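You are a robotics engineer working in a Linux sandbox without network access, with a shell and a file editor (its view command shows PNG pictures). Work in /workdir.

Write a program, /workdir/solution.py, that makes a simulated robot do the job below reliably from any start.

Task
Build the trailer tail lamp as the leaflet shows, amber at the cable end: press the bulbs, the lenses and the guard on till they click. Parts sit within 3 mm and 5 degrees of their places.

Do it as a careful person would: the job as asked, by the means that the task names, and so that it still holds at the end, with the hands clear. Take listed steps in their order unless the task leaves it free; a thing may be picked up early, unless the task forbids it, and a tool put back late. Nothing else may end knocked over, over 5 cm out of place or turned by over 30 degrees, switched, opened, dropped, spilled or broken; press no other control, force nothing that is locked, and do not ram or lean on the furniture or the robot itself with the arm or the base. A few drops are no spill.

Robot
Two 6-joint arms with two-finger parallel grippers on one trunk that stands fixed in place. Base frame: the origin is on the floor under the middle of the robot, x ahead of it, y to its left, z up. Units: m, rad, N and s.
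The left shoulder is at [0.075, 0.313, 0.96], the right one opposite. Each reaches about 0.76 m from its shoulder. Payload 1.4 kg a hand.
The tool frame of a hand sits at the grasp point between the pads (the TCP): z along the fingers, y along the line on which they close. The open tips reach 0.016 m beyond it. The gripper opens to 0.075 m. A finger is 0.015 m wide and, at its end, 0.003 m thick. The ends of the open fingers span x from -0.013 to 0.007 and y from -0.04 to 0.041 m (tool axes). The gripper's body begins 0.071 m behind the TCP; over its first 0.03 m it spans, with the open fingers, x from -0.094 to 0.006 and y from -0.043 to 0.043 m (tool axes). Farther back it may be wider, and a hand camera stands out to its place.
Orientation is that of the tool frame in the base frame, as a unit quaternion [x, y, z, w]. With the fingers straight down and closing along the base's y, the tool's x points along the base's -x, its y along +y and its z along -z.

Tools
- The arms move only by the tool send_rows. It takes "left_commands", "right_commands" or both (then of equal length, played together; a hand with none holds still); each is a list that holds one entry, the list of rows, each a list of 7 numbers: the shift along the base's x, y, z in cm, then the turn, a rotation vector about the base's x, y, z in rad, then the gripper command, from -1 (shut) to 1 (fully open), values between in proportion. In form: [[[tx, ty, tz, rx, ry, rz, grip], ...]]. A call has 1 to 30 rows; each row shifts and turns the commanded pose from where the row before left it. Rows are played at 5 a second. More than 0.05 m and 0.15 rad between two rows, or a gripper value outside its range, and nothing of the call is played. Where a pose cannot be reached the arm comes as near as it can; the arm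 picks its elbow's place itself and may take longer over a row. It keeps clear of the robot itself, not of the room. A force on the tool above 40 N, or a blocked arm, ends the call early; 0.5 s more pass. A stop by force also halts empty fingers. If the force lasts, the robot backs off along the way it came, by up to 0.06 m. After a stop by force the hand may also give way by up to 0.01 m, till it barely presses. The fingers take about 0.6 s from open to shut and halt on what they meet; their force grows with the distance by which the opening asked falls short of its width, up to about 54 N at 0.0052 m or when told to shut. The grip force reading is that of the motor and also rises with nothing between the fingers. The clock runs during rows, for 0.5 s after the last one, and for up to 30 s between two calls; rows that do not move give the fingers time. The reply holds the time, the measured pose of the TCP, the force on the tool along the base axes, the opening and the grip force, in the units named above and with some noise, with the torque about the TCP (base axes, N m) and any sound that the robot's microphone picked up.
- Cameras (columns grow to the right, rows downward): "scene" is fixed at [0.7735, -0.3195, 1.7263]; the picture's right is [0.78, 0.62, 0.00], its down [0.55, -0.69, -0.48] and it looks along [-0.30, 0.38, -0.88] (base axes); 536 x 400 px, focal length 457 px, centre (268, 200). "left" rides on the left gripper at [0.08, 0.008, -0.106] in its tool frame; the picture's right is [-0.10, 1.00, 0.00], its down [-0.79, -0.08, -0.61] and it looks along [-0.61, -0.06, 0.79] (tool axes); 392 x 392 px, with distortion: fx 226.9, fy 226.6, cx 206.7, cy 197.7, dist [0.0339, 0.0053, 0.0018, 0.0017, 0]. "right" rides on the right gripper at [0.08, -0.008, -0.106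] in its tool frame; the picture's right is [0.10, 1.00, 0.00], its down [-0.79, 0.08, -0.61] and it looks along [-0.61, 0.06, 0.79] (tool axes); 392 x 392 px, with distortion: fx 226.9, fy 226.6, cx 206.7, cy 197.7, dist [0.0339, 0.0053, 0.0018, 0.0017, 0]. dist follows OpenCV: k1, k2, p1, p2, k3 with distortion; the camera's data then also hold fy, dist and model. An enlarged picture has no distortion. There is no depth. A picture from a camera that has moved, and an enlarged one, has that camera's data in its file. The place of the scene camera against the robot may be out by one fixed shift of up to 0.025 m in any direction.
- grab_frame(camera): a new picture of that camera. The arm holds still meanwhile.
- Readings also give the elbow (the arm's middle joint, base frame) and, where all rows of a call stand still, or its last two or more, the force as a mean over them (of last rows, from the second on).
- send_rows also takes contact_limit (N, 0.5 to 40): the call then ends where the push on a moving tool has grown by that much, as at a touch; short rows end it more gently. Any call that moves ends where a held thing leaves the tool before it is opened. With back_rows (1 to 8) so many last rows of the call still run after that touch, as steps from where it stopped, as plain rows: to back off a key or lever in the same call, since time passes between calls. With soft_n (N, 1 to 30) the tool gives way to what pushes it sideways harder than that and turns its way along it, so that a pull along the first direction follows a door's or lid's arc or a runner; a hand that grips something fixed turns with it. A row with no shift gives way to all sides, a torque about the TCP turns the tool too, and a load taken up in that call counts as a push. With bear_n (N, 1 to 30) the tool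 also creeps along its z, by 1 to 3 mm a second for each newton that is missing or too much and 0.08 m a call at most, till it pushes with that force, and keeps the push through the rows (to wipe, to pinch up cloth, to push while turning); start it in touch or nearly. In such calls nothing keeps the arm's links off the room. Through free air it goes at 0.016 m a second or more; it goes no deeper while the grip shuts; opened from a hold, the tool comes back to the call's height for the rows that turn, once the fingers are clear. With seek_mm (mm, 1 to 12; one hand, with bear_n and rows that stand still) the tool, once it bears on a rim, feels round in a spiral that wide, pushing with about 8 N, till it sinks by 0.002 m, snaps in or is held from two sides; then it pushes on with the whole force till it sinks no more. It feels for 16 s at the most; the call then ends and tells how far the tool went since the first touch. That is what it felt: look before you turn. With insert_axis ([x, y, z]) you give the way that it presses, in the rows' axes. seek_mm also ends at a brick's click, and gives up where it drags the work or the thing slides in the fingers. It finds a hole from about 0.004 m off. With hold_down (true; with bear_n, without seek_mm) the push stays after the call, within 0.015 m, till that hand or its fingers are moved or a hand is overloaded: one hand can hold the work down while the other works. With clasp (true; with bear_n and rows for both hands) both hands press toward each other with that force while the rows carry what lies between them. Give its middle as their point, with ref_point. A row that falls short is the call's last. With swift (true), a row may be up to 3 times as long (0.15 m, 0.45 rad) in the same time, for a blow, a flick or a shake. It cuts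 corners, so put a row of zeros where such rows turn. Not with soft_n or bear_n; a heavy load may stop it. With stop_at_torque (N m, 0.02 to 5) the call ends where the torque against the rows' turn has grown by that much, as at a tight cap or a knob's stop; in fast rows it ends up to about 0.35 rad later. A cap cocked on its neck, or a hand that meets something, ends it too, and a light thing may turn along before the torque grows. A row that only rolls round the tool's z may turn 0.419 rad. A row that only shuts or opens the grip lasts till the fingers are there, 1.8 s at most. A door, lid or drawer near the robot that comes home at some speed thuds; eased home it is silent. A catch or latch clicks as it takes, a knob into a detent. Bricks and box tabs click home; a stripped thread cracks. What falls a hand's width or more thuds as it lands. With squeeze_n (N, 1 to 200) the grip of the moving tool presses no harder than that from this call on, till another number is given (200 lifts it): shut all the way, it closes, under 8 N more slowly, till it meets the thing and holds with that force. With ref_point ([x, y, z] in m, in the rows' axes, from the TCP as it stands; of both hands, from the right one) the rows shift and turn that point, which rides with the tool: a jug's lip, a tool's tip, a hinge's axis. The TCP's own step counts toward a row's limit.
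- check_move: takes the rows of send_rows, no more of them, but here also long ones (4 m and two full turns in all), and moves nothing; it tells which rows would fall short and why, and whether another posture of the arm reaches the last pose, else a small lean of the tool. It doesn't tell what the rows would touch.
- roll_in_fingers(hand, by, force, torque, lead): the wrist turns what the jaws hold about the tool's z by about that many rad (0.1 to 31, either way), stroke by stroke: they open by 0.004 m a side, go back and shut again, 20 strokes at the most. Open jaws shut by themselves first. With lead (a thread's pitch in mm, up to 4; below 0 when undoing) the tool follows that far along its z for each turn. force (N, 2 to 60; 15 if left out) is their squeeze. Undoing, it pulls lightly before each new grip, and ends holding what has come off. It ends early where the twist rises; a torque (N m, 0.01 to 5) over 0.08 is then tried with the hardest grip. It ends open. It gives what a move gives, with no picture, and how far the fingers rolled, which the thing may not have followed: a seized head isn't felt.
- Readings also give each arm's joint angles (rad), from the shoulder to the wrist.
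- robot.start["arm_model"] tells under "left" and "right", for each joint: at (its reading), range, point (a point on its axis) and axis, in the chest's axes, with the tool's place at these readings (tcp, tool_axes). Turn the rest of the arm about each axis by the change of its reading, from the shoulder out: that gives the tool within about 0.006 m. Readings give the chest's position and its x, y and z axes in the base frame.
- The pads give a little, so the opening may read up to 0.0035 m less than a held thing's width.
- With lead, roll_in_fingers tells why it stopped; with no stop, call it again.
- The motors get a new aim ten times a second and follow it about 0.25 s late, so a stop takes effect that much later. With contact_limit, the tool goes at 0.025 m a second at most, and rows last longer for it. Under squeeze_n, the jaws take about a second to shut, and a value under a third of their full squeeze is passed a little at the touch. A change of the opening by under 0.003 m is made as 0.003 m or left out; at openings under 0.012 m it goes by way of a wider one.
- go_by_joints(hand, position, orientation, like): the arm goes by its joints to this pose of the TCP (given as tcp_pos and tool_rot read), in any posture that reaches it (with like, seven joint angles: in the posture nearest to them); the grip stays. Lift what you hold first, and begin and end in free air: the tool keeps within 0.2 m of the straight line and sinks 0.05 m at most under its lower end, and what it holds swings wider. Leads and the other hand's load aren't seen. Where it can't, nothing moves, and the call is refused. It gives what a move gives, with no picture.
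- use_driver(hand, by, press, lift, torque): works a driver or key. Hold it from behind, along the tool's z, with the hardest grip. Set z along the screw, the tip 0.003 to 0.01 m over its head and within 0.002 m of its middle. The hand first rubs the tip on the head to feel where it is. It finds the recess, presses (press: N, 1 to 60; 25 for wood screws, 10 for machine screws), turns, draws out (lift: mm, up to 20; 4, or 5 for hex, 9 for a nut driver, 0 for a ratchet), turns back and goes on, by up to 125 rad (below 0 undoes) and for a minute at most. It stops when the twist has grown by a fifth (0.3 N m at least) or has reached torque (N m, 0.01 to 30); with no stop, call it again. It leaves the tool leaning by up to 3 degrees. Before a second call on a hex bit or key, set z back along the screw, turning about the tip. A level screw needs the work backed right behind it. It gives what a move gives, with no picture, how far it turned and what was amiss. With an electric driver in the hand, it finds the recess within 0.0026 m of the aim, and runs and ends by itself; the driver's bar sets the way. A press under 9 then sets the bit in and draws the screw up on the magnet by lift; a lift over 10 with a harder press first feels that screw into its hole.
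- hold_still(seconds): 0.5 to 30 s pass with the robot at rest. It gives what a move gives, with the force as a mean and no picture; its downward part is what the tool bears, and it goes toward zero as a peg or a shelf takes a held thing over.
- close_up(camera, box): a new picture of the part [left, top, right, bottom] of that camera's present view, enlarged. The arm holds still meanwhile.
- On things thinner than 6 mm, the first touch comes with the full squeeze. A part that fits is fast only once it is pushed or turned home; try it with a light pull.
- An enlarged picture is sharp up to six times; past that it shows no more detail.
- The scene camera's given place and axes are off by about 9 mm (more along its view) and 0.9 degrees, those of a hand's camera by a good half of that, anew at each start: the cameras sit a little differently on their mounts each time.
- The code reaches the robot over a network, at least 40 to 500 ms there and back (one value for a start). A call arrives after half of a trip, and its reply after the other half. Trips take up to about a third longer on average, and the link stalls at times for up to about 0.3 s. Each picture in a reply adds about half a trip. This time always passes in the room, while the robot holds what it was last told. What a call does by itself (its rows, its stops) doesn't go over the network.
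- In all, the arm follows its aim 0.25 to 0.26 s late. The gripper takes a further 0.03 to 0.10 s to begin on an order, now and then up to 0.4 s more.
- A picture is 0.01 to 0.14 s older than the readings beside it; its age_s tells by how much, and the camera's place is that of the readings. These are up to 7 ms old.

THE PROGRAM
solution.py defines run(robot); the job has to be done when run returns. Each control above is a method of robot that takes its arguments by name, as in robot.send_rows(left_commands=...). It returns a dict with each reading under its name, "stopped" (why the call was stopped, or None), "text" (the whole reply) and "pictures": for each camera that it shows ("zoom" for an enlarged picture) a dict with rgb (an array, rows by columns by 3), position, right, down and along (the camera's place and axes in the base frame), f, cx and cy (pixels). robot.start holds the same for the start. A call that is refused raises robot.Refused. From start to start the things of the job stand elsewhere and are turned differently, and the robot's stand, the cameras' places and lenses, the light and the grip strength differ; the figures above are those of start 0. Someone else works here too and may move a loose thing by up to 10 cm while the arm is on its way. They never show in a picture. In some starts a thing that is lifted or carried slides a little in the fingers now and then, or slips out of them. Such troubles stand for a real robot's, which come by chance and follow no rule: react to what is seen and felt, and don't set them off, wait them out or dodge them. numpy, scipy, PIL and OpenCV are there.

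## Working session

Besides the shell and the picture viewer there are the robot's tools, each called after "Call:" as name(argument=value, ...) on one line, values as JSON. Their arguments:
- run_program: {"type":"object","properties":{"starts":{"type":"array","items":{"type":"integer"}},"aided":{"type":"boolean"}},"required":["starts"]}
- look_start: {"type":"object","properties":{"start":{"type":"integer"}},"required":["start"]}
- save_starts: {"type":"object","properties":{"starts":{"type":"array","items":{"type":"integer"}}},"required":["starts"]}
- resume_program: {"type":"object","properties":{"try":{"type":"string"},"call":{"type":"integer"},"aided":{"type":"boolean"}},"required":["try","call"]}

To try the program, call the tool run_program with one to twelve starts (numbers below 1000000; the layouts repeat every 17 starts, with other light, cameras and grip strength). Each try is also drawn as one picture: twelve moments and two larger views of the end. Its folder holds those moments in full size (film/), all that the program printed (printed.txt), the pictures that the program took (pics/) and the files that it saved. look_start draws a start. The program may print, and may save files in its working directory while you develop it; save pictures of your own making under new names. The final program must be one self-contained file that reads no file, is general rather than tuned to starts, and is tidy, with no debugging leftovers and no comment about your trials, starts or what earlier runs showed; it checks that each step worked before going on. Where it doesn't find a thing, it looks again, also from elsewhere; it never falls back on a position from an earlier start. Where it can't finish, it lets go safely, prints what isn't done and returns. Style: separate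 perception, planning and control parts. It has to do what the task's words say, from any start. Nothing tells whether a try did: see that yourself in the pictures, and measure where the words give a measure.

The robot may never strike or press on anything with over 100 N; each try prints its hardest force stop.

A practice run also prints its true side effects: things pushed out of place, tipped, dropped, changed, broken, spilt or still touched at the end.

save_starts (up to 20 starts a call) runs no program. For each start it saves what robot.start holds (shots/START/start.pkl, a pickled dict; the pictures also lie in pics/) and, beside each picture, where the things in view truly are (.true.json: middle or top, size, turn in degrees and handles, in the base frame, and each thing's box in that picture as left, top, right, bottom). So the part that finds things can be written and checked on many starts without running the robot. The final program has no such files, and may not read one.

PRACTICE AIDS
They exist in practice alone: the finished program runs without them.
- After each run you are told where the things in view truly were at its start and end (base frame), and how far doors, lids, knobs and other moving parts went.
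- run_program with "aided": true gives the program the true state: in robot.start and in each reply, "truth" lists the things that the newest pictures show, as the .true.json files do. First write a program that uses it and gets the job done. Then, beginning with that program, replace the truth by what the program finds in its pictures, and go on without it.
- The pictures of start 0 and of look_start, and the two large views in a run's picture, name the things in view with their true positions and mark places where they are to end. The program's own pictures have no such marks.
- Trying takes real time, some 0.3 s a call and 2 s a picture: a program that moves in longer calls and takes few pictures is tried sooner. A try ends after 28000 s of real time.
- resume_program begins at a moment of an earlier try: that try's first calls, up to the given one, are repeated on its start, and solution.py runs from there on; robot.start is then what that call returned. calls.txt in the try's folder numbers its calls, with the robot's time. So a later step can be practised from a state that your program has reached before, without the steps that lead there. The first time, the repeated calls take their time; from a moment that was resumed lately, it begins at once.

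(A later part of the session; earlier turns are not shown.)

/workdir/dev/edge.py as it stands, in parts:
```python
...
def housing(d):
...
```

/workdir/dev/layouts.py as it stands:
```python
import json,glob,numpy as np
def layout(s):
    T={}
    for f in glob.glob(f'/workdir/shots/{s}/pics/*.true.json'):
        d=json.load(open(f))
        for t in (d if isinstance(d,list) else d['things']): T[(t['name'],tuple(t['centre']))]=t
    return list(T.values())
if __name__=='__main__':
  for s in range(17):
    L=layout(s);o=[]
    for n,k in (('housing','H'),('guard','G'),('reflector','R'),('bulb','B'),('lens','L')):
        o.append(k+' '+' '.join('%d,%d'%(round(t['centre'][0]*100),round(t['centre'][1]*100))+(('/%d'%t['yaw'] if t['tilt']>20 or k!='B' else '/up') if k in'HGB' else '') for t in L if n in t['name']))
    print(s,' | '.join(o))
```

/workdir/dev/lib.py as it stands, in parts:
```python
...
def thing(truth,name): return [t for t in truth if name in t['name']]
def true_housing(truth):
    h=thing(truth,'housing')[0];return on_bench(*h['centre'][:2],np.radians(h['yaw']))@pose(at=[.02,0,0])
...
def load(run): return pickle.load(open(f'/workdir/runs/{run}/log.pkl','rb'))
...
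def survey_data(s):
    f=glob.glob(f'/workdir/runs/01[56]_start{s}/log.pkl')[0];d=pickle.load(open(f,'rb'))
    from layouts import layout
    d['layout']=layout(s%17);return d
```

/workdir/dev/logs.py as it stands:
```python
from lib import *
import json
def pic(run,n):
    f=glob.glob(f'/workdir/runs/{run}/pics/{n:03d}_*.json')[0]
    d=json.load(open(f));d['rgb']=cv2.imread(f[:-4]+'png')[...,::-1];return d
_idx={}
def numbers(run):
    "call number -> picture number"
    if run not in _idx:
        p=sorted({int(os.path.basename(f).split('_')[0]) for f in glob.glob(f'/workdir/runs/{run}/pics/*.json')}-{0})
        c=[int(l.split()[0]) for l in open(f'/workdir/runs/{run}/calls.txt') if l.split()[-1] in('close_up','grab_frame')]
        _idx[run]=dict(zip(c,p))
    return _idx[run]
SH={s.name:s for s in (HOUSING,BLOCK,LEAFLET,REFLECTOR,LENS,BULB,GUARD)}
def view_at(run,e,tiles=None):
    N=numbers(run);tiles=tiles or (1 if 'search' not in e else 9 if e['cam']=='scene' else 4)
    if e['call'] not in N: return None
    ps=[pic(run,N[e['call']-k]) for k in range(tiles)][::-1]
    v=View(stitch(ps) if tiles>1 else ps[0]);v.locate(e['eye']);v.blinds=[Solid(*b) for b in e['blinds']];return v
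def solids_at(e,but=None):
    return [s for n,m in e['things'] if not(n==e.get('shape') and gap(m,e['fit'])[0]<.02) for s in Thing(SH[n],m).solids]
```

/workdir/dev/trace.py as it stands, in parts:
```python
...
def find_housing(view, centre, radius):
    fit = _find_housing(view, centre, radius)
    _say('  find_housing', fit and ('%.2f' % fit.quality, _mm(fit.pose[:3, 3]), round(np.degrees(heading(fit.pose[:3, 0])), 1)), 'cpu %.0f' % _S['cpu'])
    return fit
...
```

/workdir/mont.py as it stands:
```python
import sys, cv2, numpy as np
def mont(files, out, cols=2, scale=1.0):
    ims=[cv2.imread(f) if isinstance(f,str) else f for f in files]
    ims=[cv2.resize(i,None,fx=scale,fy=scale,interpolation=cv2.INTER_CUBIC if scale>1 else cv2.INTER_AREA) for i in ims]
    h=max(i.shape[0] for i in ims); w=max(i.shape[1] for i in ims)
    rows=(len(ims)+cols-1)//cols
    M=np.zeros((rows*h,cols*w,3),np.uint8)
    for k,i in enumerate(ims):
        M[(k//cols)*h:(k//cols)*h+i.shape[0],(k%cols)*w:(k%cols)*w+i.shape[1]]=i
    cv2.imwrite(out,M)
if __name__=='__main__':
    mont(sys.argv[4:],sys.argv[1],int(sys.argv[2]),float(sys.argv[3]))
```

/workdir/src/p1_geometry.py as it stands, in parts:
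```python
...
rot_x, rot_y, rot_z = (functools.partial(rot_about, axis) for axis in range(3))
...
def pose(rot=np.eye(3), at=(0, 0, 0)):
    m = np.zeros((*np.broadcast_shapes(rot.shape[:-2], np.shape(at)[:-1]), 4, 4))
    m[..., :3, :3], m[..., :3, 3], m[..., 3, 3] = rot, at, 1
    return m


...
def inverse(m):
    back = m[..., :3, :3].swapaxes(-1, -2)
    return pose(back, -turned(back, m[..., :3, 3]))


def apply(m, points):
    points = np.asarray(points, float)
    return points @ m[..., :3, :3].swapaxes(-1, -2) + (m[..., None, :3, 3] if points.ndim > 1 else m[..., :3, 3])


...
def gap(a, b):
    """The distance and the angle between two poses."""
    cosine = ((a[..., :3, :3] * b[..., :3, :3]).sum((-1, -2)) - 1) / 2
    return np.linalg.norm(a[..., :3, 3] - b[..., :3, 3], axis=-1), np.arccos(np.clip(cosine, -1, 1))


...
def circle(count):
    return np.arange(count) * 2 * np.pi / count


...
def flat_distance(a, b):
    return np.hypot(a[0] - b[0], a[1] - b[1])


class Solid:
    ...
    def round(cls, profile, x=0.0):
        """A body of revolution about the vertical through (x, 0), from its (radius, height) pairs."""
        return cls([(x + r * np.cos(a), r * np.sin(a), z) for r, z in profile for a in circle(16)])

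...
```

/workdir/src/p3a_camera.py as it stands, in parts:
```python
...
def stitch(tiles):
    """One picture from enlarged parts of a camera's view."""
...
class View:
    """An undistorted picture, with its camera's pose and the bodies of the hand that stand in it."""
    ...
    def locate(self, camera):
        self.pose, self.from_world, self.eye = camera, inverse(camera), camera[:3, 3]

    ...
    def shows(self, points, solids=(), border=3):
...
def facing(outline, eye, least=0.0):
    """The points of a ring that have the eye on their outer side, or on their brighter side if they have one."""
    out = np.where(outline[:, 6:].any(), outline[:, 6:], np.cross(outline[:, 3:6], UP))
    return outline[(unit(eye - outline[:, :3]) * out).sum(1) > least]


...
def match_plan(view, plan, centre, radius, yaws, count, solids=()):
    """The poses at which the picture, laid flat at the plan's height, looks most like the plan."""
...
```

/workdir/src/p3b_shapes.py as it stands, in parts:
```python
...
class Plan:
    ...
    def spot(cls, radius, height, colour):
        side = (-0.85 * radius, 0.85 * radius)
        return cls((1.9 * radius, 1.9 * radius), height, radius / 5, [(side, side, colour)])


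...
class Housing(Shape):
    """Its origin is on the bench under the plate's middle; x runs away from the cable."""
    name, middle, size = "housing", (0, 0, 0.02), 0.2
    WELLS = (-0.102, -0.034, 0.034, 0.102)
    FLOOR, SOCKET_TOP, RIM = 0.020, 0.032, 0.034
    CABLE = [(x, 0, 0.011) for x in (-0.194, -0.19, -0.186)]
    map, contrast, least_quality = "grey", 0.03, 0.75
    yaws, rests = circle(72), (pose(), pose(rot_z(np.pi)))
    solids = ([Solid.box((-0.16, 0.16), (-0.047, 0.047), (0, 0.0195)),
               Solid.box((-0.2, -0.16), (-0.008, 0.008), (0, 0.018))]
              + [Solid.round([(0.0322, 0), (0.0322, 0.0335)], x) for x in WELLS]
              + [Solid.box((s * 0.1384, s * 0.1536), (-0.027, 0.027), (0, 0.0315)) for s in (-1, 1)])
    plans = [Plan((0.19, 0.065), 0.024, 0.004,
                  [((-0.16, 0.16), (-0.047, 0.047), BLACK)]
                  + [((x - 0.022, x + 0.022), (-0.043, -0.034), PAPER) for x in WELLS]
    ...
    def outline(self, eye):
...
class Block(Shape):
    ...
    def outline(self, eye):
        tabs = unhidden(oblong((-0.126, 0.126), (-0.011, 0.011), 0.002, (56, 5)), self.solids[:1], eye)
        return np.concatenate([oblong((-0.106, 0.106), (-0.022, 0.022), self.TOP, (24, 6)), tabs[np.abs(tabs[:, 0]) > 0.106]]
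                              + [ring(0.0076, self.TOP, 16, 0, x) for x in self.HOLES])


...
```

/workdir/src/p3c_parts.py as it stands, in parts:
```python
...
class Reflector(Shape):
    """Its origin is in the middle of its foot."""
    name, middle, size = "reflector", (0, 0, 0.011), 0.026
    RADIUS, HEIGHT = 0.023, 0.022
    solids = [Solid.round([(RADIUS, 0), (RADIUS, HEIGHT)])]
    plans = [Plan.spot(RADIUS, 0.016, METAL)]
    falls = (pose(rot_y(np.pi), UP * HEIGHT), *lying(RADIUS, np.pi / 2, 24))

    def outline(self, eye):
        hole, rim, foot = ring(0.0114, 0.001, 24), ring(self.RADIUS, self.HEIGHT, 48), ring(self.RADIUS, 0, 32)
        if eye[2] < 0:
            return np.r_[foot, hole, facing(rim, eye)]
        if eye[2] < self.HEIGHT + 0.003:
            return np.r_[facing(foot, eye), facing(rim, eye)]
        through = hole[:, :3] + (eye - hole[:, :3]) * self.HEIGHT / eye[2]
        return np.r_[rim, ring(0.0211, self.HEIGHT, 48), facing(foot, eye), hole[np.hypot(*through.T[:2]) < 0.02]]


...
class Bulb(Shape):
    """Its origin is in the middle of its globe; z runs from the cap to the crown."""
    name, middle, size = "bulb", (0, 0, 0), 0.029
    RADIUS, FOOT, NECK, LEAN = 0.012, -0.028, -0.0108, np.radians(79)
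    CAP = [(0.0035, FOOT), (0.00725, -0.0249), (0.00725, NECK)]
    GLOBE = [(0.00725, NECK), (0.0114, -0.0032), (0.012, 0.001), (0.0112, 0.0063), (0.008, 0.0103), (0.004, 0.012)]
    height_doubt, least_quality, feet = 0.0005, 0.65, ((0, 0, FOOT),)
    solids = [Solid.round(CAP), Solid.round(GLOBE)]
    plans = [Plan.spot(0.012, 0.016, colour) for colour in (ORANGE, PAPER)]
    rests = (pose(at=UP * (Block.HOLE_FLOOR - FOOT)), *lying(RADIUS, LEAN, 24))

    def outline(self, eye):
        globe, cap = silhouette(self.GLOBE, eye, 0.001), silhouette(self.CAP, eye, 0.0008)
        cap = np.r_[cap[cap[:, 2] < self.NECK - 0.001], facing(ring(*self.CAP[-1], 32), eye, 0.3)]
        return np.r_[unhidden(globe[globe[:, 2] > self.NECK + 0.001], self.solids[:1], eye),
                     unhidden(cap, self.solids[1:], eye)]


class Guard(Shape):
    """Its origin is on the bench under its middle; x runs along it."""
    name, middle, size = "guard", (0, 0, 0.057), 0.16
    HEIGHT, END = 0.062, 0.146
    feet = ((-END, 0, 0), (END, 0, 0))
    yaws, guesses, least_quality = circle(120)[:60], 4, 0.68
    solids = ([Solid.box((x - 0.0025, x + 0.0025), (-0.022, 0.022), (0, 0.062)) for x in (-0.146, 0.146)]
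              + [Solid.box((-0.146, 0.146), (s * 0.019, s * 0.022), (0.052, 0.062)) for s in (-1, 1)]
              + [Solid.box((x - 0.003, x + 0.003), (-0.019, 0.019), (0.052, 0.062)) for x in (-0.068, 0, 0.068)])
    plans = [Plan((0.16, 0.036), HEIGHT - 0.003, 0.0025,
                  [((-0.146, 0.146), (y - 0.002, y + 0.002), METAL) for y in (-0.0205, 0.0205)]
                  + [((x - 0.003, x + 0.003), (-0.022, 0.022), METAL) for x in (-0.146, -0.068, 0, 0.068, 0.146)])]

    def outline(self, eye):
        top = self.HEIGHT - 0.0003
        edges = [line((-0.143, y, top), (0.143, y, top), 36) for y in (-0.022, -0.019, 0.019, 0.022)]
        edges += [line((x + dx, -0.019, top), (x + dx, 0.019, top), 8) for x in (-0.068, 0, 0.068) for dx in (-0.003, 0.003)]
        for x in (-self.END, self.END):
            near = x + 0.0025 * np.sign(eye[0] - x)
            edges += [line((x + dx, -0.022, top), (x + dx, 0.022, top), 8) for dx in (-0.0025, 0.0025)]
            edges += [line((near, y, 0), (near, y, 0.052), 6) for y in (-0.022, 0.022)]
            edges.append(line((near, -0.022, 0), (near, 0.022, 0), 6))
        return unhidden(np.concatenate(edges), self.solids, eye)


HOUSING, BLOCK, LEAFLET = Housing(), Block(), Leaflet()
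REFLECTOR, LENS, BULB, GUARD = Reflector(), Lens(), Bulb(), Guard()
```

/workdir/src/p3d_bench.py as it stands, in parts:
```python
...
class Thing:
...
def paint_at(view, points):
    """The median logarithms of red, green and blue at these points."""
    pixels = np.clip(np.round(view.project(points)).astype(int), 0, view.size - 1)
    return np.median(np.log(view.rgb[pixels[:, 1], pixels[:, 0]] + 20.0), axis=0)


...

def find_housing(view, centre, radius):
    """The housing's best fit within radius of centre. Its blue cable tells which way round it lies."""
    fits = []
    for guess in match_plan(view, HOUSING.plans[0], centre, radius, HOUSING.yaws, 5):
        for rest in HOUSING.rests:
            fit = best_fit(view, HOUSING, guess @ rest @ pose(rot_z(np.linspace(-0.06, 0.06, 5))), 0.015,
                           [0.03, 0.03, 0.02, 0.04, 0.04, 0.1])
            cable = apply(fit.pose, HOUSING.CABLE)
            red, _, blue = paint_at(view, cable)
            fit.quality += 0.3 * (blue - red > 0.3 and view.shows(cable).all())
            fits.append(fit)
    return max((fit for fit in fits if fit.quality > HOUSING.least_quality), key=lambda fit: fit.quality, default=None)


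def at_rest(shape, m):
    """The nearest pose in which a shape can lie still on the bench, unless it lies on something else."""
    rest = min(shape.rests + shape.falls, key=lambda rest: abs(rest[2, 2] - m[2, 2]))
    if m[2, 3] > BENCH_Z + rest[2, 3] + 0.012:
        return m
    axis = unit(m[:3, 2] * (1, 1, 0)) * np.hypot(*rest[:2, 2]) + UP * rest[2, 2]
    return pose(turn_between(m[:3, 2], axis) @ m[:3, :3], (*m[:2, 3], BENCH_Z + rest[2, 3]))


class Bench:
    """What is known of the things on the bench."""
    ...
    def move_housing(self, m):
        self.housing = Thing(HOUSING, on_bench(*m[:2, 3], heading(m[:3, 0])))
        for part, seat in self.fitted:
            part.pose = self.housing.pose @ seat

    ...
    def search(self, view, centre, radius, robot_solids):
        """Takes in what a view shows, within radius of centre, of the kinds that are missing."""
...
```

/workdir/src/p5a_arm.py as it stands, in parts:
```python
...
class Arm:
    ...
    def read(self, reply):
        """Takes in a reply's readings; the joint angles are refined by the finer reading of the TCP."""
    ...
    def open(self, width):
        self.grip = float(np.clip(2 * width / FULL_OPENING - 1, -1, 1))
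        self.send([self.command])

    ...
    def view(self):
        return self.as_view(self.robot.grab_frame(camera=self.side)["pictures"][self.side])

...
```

```bash
cd /workdir && cat > dev/ed.py <<'E'
def sub(f,a,b):
    f='/workdir/src/'+f if '/' not in f else f
    s=open(f).read();assert s.count(a)==1,(f,a,s.count(a));open(f,'w').write(s.replace(a,b))
def between(f,a,b,new):
    "replace from the start of a up to (not including) b"
    f='/workdir/src/'+f if '/' not in f else f
    s=open(f).read();assert s.count(a)==1,(f,a,s.count(a));i=s.index(a);j=s.index(b,i) if b else len(s);open(f,'w').write(s[:i]+new+s[j:])
E
cd dev && python3 - <<'E'
from ed import *
sub('p3a_camera.py','''or on their brighter side if they have one."""
    out = np.where(outline[:, 6:].any(), outline[:, 6:], ''','''or on their darker side if they have one."""
    out = np.where(outline[:, 6:].any(), -outline[:, 6:], ''')
E
cat > t34.py <<'E'
"scene mosaics: qualities of true and false candidates"
from logs import *
import collections
R=collections.defaultdict(list)
KEY=dict(leaflet='leaflet',guard='guard',lens='lens',reflector='reflector',bulb='bulb')
def judge(shape,m,truth,T):
    if shape.name not in KEY: return None
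    c=[apply(T,t['centre']) for t in thing(truth,shape.name)]
    if shape is LEAFLET: return None
    return min(flat_distance(p,apply(m,shape.middle)) for p in c)<.022
_bf=best_fit
def best_fit(view,shape,*a,**k):
    f=_bf(view,shape,*a,**k);CAND.append((shape,f));return f
import lib;lib.best_fit=best_fit
for s in map(int,sys.argv[1:]):
    d=survey_data(s);v=View(stitch(d['tiles']));CAND=[];H=true_housing(d['layout'])
    fit=find_housing(v,(.45,0),.55)
    print(s,'housing',['%.2f%s'%(f.quality,'*' if gap(f.pose,H)[1]<.2 and flat_distance(f.pose[:3,3],H[:3,3])<.045 else '') for _,f in sorted(CAND,key=lambda c:-c[1].quality)[:5]])
    B=Bench();B.move_housing(fit.pose);v.locate(B.housing.pose@inverse(fit.pose)@v.pose);CAND=[]
    B.search(v,B.housing.middle,.62,[]);T=B.housing.pose@inverse(H)
    for sh in (LEAFLET,BLOCK,GUARD,LENS,REFLECTOR,BULB):
        c=sorted([f for x,f in CAND if x is sh],key=lambda f:-f.quality);keep=[]
        for f in c:
            if all(flat_distance(f.pose[:3,3],g.pose[:3,3])>.02 for g in keep): keep.append(f)
        print('   ',sh.name[:4],' '.join('%.2f%s'%(f.quality,{True:'*',False:'',None:'?'}[judge(sh,f.pose,d['layout'],T)]) for f in keep[:6 if sh.size<.1 else 2]),end='')
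    print()
E
export OMP_NUM_THREADS=1; (python3 t34.py 17 18 19 20 21 22 23 24 25 > /tmp/a.txt & python3 t34.py 26 27 28 29 30 31 32 33 > /tmp/b.txt; wait); cat /tmp/a.txt /tmp/b.txt
```

```text
17 housing ['1.25*', '1.24*', '0.78', '0.78', '0.73*']
    leaf 0.96? 0.23?    bloc 0.88? 0.34?    guar 0.91* 0.57    lens 0.88* 0.87* 0.84* 0.79* 0.43 0.37    refl 0.76* 0.74* 0.70* 0.67* 0.26 0.22    bulb 0.89* 0.82* 0.82* 0.81* 0.48 0.45
18 housing ['1.19*', '1.19*', '0.69', '0.69', '0.65']
    leaf 0.94? 0.40?    bloc 0.87? 0.37?    guar 0.87* 0.53    lens 0.90* 0.89* 0.85* 0.74* 0.37 0.27    refl 0.76* 0.74* 0.73* 0.71* 0.30 0.28    bulb 0.90* 0.83* 0.83* 0.74* 0.58 0.52
19 housing ['1.21*', '1.21*', '0.76', '0.76', '0.68']
    leaf 0.91? 0.47?    bloc 0.89? 0.60?    guar 0.90* 0.59    lens 0.90* 0.89* 0.86* 0.79* 0.35 0.33    refl 0.82* 0.79* 0.77* 0.74* 0.34 0.26    bulb 0.92* 0.87* 0.85* 0.79* 0.48 0.47
20 housing ['0.92*', '0.92*', '0.69', '0.69', '0.67']
    leaf 0.91? 0.27?    bloc 0.43? 0.34?    guar 0.73* 0.51    lens 0.88* 0.87* 0.84* 0.83* 0.41 0.39    refl 0.77* 0.74* 0.72* 0.43 0.35 0.35    bulb 
21 housing ['0.09', '0.09', '0.07', '0.07', '0.07']
26 housing ['0.90*', '0.89*', '0.56', '0.56', '0.50']
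    leaf 0.79? 0.76?    bloc 0.27? 0.25?    guar 0.88* 0.59    lens 0.93* 0.72* 0.38 0.34 0.28 0.27    refl 0.76* 0.74* 0.71* 0.33 0.25 0.21    bulb 
27 housing ['1.19*', '1.19*', '0.69', '0.69', '0.64']
    leaf 0.89? 0.62?    bloc 0.57? 0.36?    guar 0.82* 0.55    lens 0.90* 0.90* 0.87* 0.85* 0.38 0.34    refl 0.75* 0.74* 0.72* 0.62* 0.34 0.31    bulb 
28 housing ['0.70*', '0.70*', '0.55', '0.55', '0.49']Traceback (most recent call last):
  File "/workdir/dev/t34.py", line 19, in <module>
    B=Bench();B.move_housing(fit.pose);v.locate(B.housing.pose@inverse(fit.pose)@v.pose);CAND=[]
                             ^^^^^^^^
AttributeError: 'NoneType' object has no attribute 'pose'
Traceback (most recent call last):
  File "/workdir/dev/t34.py", line 19, in <module>
    B=Bench();B.move_housing(fit.pose);v.locate(B.housing.pose@inverse(fit.pose)@v.pose);CAND=[]
                             ^^^^^^^^
AttributeError: 'NoneType' object has no attribute 'pose'
```

```bash
cd /workdir/dev && python3 - <<'E'
from logs import *
mont([survey_data(s)['whole']['rgb'][...,::-1].copy() for s in (20,21,26,28)],'/workdir/v/a.png',2,1.3)
E
```

```text
(no output)
```

View /workdir/v/a.png

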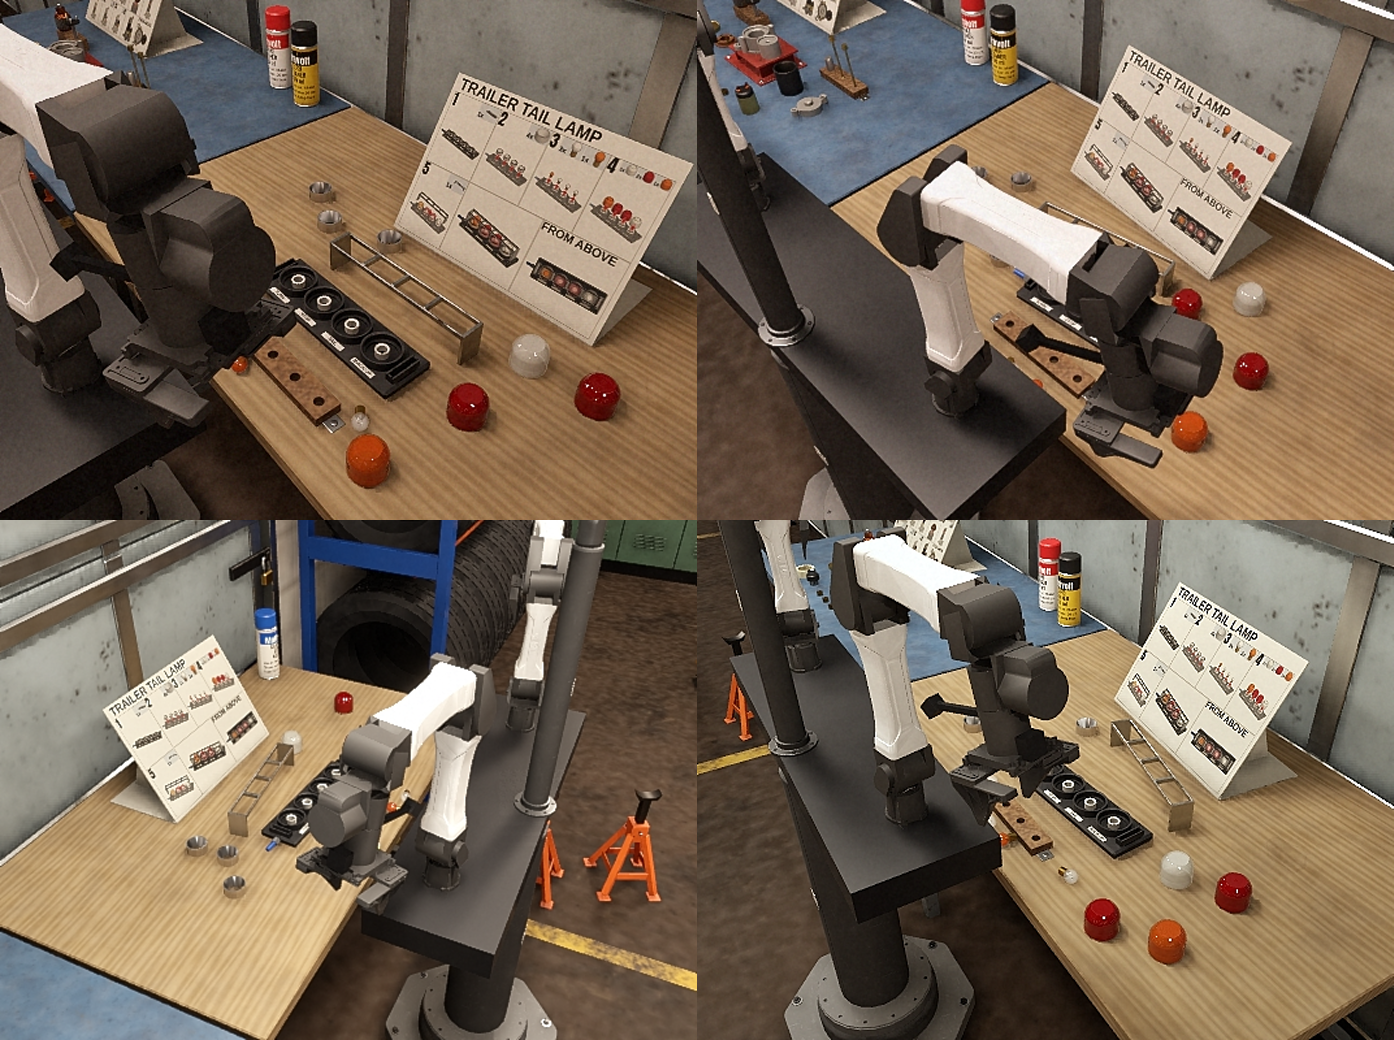

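```bash
cd /workdir/dev && python3 - <<'E'
from logs import *
mont([cv2.resize(stitch(survey_data(s)['tiles'])['rgb'][...,::-1],(536,400),interpolation=cv2.INTER_AREA) for s in (20,21,26,28,24,29)],'/workdir/v/a.png',3,1)
E
```

```text
(no output)
```

View /workdir/v/a.png

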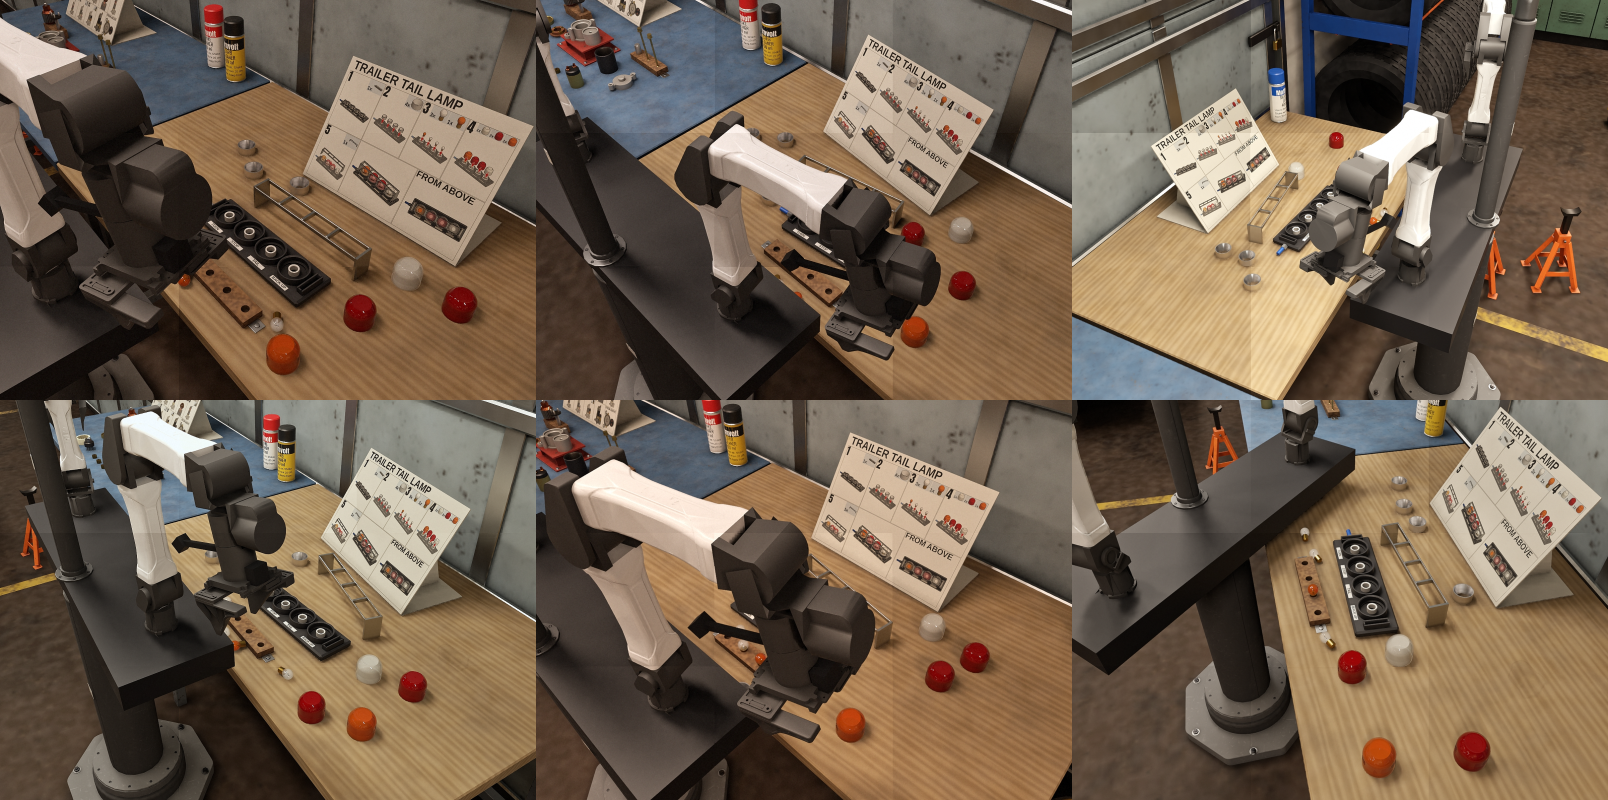

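```bash
cd /workdir/dev && cat > t35.py <<'E'
"hand mosaics: what is found of the true things in view"
from logs import *
from layouts import layout
import lib
run=sys.argv[1];lo,hi=map(int,sys.argv[2:4]);Lay=layout(int(run.split('start')[1])%17);H=true_housing(Lay)
_bf=best_fit
def best_fit(view,shape,*a,**k):
    f=_bf(view,shape,*a,**k);CAND.append((shape,f));return f
ims=[]
for e in load(run):
    if 'search' not in e or e['cam']=='scene' or not lo<=e['call']<=hi: continue
    v=view_at(run,e);CAND=[];B=Bench();B.move_housing(e['things'][0][1]);T=B.housing.pose@inverse(H)
    B.loose=[Thing(SH[n],m) for n,m in e['things'] if n in('leaflet','guard')]
    B.search(v,e['search'],.3,[]);out=[]
    for sh in (BLOCK,LENS,REFLECTOR,BULB):
        c=sorted([f for x,f in CAND if x is sh],key=lambda f:-f.quality)
        if sh is BLOCK: out.append('blo '+' '.join('%.2f'%f.quality for f in c[:1]));continue
        P=[apply(T,t['centre']) for t in thing(Lay,sh.name)];o=[]
        for p in P:
            near=[f for f in c if flat_distance(p,apply(f.pose,sh.middle))<.02];c=[f for f in c if not any(f is g for g in near)]
            if v.shows(p[None],border=20)[0] and flat_distance(p,e['search'])<.3: o.append('%.2f'%near[0].quality if near else '--')
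        out.append(sh.name[:3]+' '+' '.join(o)+(' (%.2f)'%c[0].quality if c else ''))
    print(e['call'],e['search'][:2],' | '.join(out));ims.append(v.rgb[...,::-1].copy())
mont(ims[:int(sys.argv[4])],'/workdir/v/a.png',4,.5)
E
export OMP_NUM_THREADS=1; python3 t35.py 018_start25 40 165 12
```

```text
42 [0.45 0.5 ] blo  | len  | ref -- -- | bul 
47 [0.55 0.45] blo  | len  | ref -- -- -- | bul 
52 [0.45 0.6 ] blo  | len  | ref -- -- | bul 
58 [0.6  0.35] blo  | len  | ref -- | bul 
63 [0.4  0.35] blo  | len  | ref -- -- | bul 
68 [0.45 0.7 ] blo  | len  | ref -- | bul 
73 [0.3 0.4] blo  | len  | ref -- | bul -- --
78 [0.7  0.45] blo  | len  | ref  | bul 
83 [0.35 0.3 ] blo  | len  | ref -- -- -- | bul -- --
88 [0.25 0.5 ] blo  | len  | ref -- -- | bul --
93 [0.7  0.35] blo  | len  | ref -- | bul 
99 [0.4  0.25] blo  | len  | ref -- | bul -- --
104 [0.35 0.2 ] blo  | len -- | ref -- | bul -- -- -- --
110 [0.25 0.2 ] blo  | len  | ref  | bul -- -- -- --
116 [0.35 0.1 ] blo  | len -- | ref -- | bul -- -- -- --
122 [0.4  0.15] blo  | len -- | ref  | bul --
127 [0.4  0.05] blo  | len -- | ref  | bul -- --
132 [0.25 0.2 ] blo  | len  | ref -- | bul -- -- -- --
137 [ 0.3  -0.05] blo  | len -- -- | ref  | bul 
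142 [ 0.2  -0.05] blo  | len -- | ref  | bul 
147 [0.55 0.1 ] blo  | len -- | ref  | bul 
152 [0.35 0.2 ] blo  | len -- | ref  | bul -- -- -- --
157 [0.35 0.3 ] blo  | len -- | ref -- -- | bul -- -- -- --
162 [0.35 0.1 ] blo  | len -- | ref  | bul -- -- -- --
```

View /workdir/v/a.png

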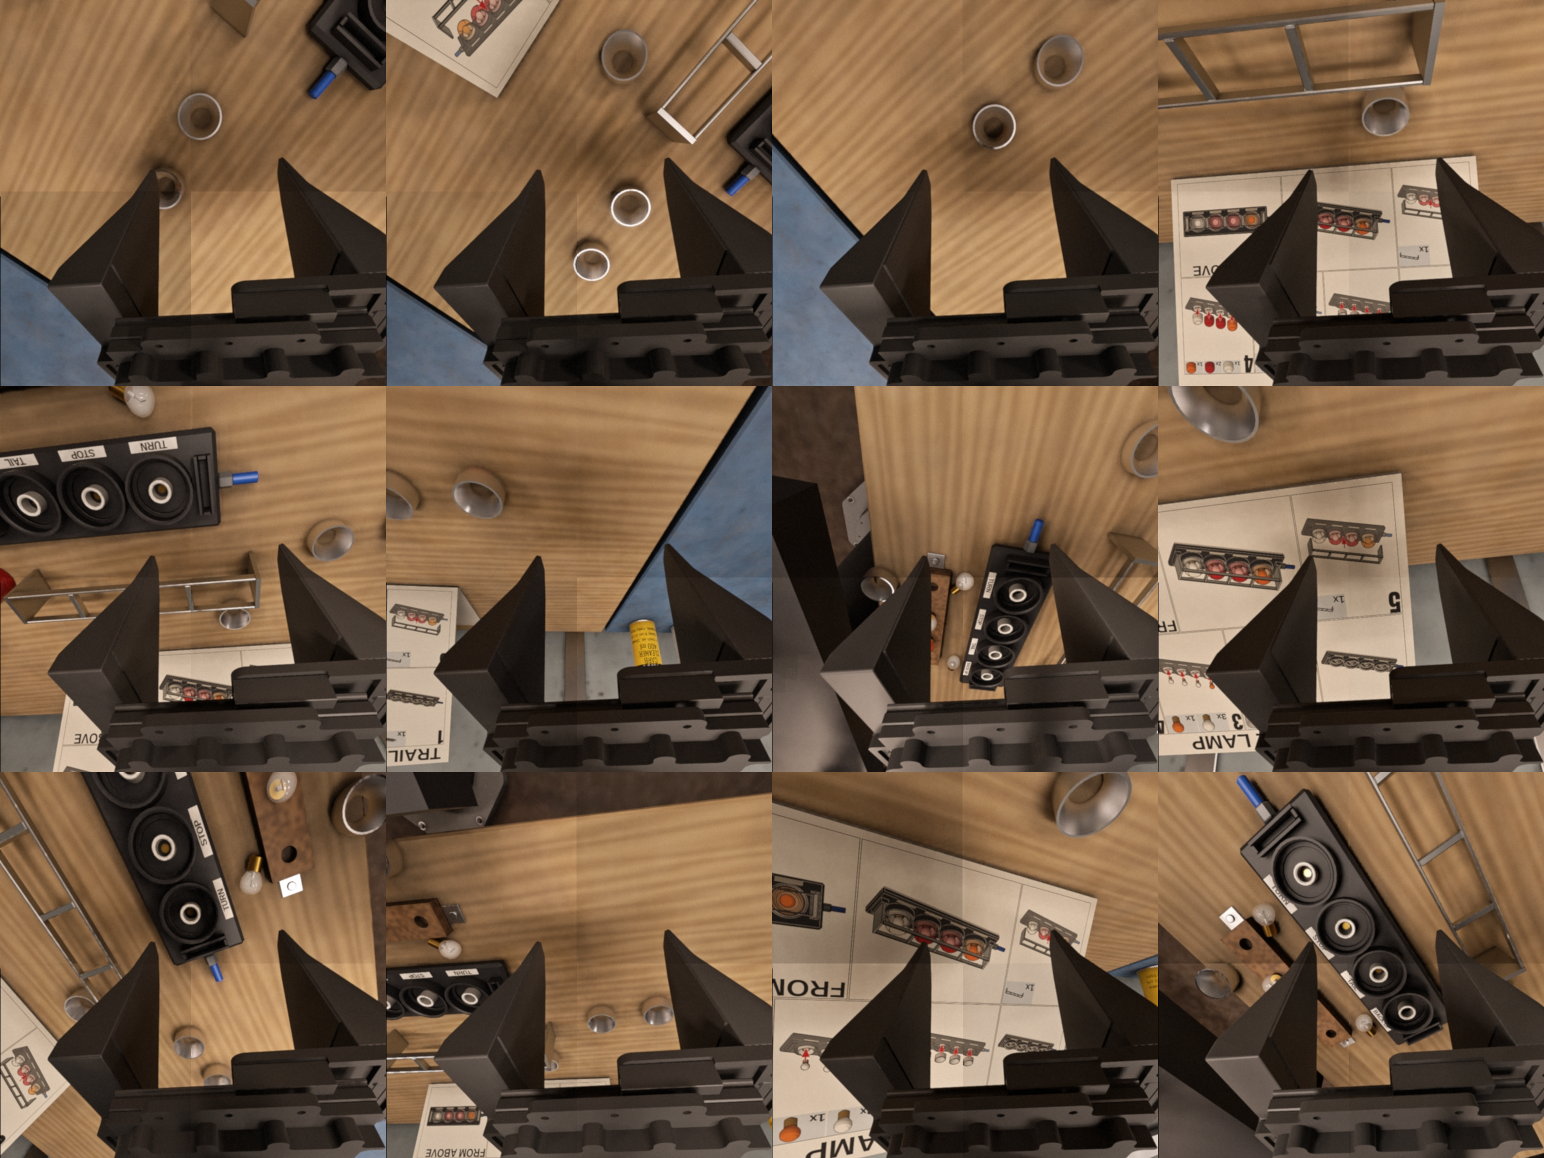

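```bash
cd /workdir/dev && sed -i 's/^ims=\[\]/lib.best_fit=best_fit;ims=[]/' t35.py && export OMP_NUM_THREADS=1; (python3 t35.py 018_start26 40 165 1 > /tmp/b.txt & python3 t35.py 018_start25 95 165 12 > /tmp/a.txt; wait); cat /tmp/a.txt /tmp/b.txt;  python3 t35.py 018_start25 100 135 8 >/dev/null
```

```text
99 [0.4  0.25] blo 0.23 | len  (0.29) | ref 0.65 (0.14) | bul -- --
104 [0.35 0.2 ] blo 0.70 | len 0.84 (0.32) | ref 0.57 (0.14) | bul -- 0.76 0.79 -- (0.54)
110 [0.25 0.2 ] blo 0.76 | len  (0.36) | ref  (0.28) | bul -- 0.80 0.86 -- (0.45)
116 [0.35 0.1 ] blo 0.73 | len 0.82 (0.36) | ref 0.70 (0.27) | bul -- 0.81 0.86 -- (0.47)
122 [0.4  0.15] blo 0.16 | len 0.85 (0.21) | ref  (0.18) | bul --
127 [0.4  0.05] blo 0.31 | len 0.79 (0.37) | ref  (0.16) | bul -- --
132 [0.25 0.2 ] blo 0.32 | len  (0.43) | ref 0.22 (0.25) | bul -- -- -- --
137 [ 0.3  -0.05] blo 0.15 | len 0.79 0.87 (0.22) | ref  (0.24) | bul 
142 [ 0.2  -0.05] blo 0.34 | len 0.64 (0.24) | ref  (0.30) | bul 
147 [0.55 0.1 ] blo 0.13 | len 0.80 (0.26) | ref  (0.25) | bul 
152 [0.35 0.2 ] blo 0.47 | len 0.85 (0.45) | ref  (0.19) | bul -- -- -- --
157 [0.35 0.3 ] blo 0.70 | len -- (0.41) | ref 0.64 0.63 (0.26) | bul -- 0.85 0.85 -- (0.54)
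162 [0.35 0.1 ] blo 0.65 | len 0.78 (0.29) | ref  (0.24) | bul -- 0.76 0.83 -- (0.45)
45 [ 0.6 -0.3] blo 0.10 | len 0.71 0.72 (0.23) | ref  (0.17) | bul 
50 [ 0.5  -0.15] blo 0.17 | len 0.78 0.84 0.81 (0.20) | ref  (0.08) | bul 
83 [0.55 0.35] blo 0.14 | len  (0.36) | ref 0.71 0.55 0.66 | bul 
88 [0.45 0.35] blo 0.13 | len  (0.38) | ref -- 0.75 0.69 0.77 | bul 
93 [0.6  0.45] blo 0.10 | len  (0.36) | ref -- 0.74 | bul 
98 [0.55 0.25] blo 0.16 | len  (0.47) | ref 0.65 0.55 (0.19) | bul 
103 [0.6 0.2] blo 0.15 | len  (0.32) | ref 0.56 0.58 (0.27) | bul 
108 [0.5 0.2] blo 0.21 | len  (0.31) | ref 0.66 0.66 0.60 (0.16) | bul 
113 [0.45 0.1 ] blo 0.89 | len  (0.39) | ref -- 0.62 (0.17) | bul 0.84 (0.42)
121 [0.35 0.1 ] blo 0.83 | len  (0.26) | ref 0.66 (0.39) | bul 0.80 0.78 (0.42)
127 [0.35 0.  ] blo 0.85 | len  (0.21) | ref  (0.36) | bul 0.69 0.63 0.82 (0.50)
132 [0.2  0.05] blo 0.16 | len  (0.24) | ref  (0.23) | bul -- -- --
138 [0.45 0.  ] blo 0.28 | len 0.66 (0.32) | ref  (0.34) | bul -- -- --
153 [0.55 0.35] blo 0.17 | len  (0.37) | ref 0.71 0.55 -- | bul 
159 [0.55 0.25] blo 0.08 | len  (0.38) | ref 0.60 0.75 -- (0.14) | bul 
165 [0.55 0.45] blo 0.11 | len  (0.36) | ref 0.63 -- (0.70) | bul 
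```

View /workdir/v/a.png

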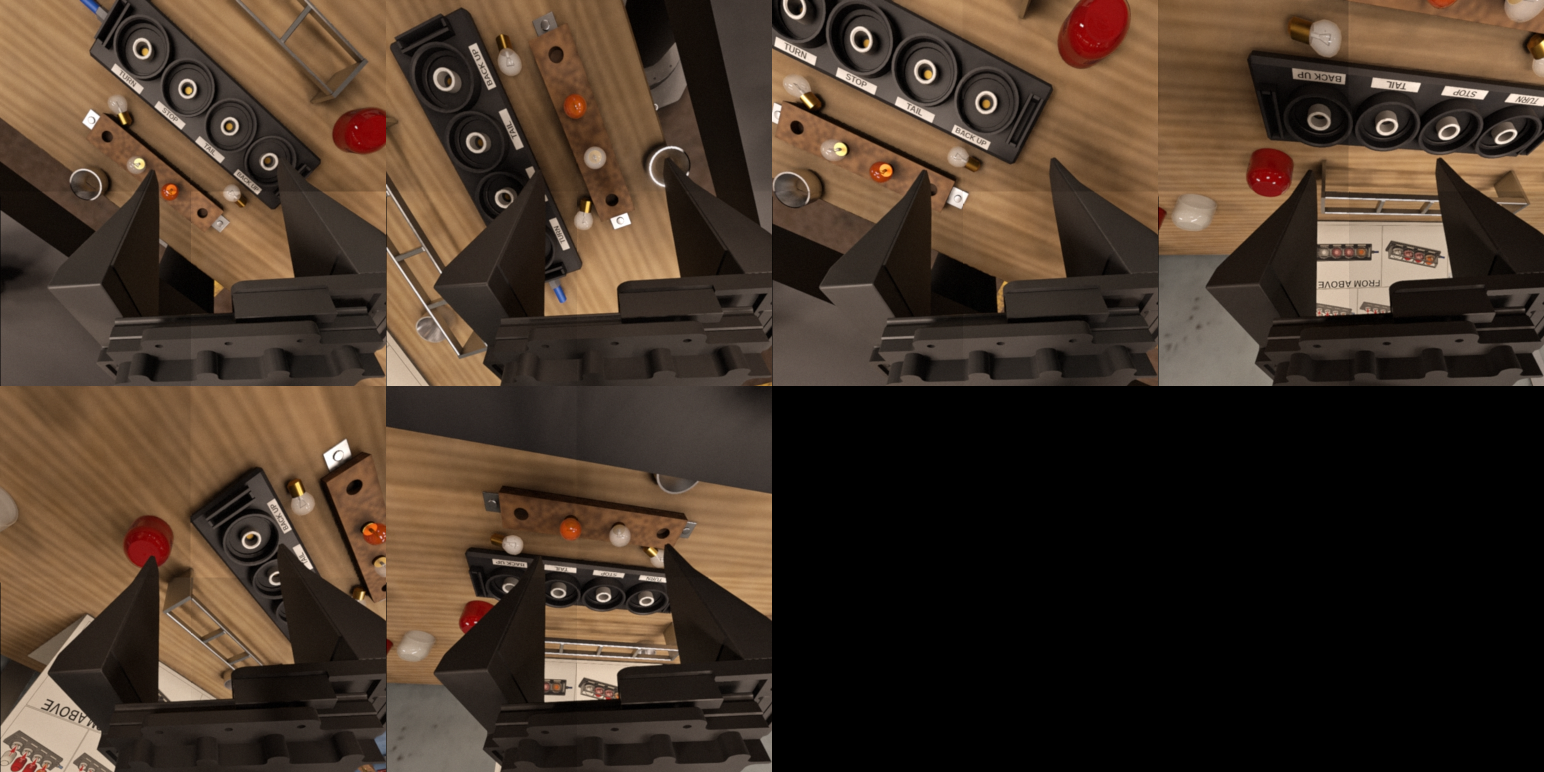

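```bash
cd /workdir/dev && python3 - <<'E'
from ed import *
sub('p3c_parts.py','Plan.spot(0.012, 0.016, colour)','Plan.spot(0.012, 0.021, colour)')
sub('p3c_parts.py','0.0005, 0.65, ((0, 0, FOOT),)','0.0005, 0.62, ((0, 0, FOOT),)')
sub('p3c_parts.py','circle(120)[:60], 4, 0.68','circle(120)[:60], 4, 0.66')
sub('p3c_parts.py','''    RADIUS, HEIGHT = 0.023, 0.022
''','''    RADIUS, HEIGHT = 0.023, 0.022
    least_quality = 0.52
''')
sub('p3b_shapes.py','"grey", 0.03, 0.75','"grey", 0.03, 0.7')
between('p3d_bench.py','def find_housing','def at_rest','''def find_housing(view, centre, radius):
    """The housing's best fit within radius of centre. Its blue cable tells which way round it lies."""
    def tried(m):
        fit = best_fit(view, HOUSING, m @ pose(rot_z(np.linspace(-0.06, 0.06, 5))), 0.015, [0.03, 0.03, 0.02, 0.05, 0.05, 0.1])
        cable = apply(fit.pose, HOUSING.CABLE)
        red, _, blue = paint_at(view, cable)
        fit.quality += 0.2 * (blue - red > 0.3 and view.shows(cable).all())
        return fit

    guesses = match_plan(view, HOUSING.plans[0], centre, radius, HOUSING.yaws, 5)
    fits = [tried(guess @ rest) for guess in guesses for rest in HOUSING.rests]
    if fits:
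        best = max(fits, key=lambda fit: fit.quality)
        fits += [tried(best.pose @ pose(at=(x - HOUSING.WELLS[1], 0, 0))) for x in HOUSING.WELLS[:3]]
    return max((fit for fit in fits if fit.quality > HOUSING.least_quality), key=lambda fit: fit.quality, default=None)


''')
E
cat > t36.py <<'E'
from logs import *
run='018_start25'
for e in load(run):
    if 'search' not in e or e['call'] not in (132,152,99,127): continue
    v=view_at(run,e);b=[m for n,m in load(run)[-1]['things'] if n=='block'][0]
    G=match_plan(v,BLOCK.plans[0],e['search'],.3,BLOCK.yaws,40,Thing(HOUSING,e['things'][0][1]).solids)
    print(e['call'],[(k,np.round(gap(g,b),3)) for k,g in enumerate(G) if gap(g,b)[0]<.02][:3])
    f=best_fit(v,BLOCK,[b],.012,[.02,.02,.003,.02,.02,.3],Thing(HOUSING,e['things'][0][1]).solids);print(f.support,f.quality)
E
export OMP_NUM_THREADS=1; python3 t36.py;  python3 t35.py 018_start25 100 120 8
```

```text
99 []
0.6 0.7158528457697046
127 [(29, array([0.012, 0.114])), (33, array([0.02 , 0.253]))]
0.7575757575757576 0.743683252103783
132 [(4, array([0.019, 0.184]))]
0.7651515151515151 0.7210099394406448
152 [(7, array([0.009, 0.044]))]
0.78 0.7195893645549651
104 [0.35 0.2 ] blo 0.70 | len 0.84 (0.32) | ref 0.57 (0.14) | bul 0.89 0.78 0.79 0.91 (0.44)
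110 [0.25 0.2 ] blo 0.76 | len  (0.36) | ref  (0.28) | bul 0.77 0.81 0.86 0.96 (0.39)
116 [0.35 0.1 ] blo 0.73 | len 0.82 (0.36) | ref 0.70 (0.27) | bul 0.79 0.80 0.86 0.88 (0.48)
```

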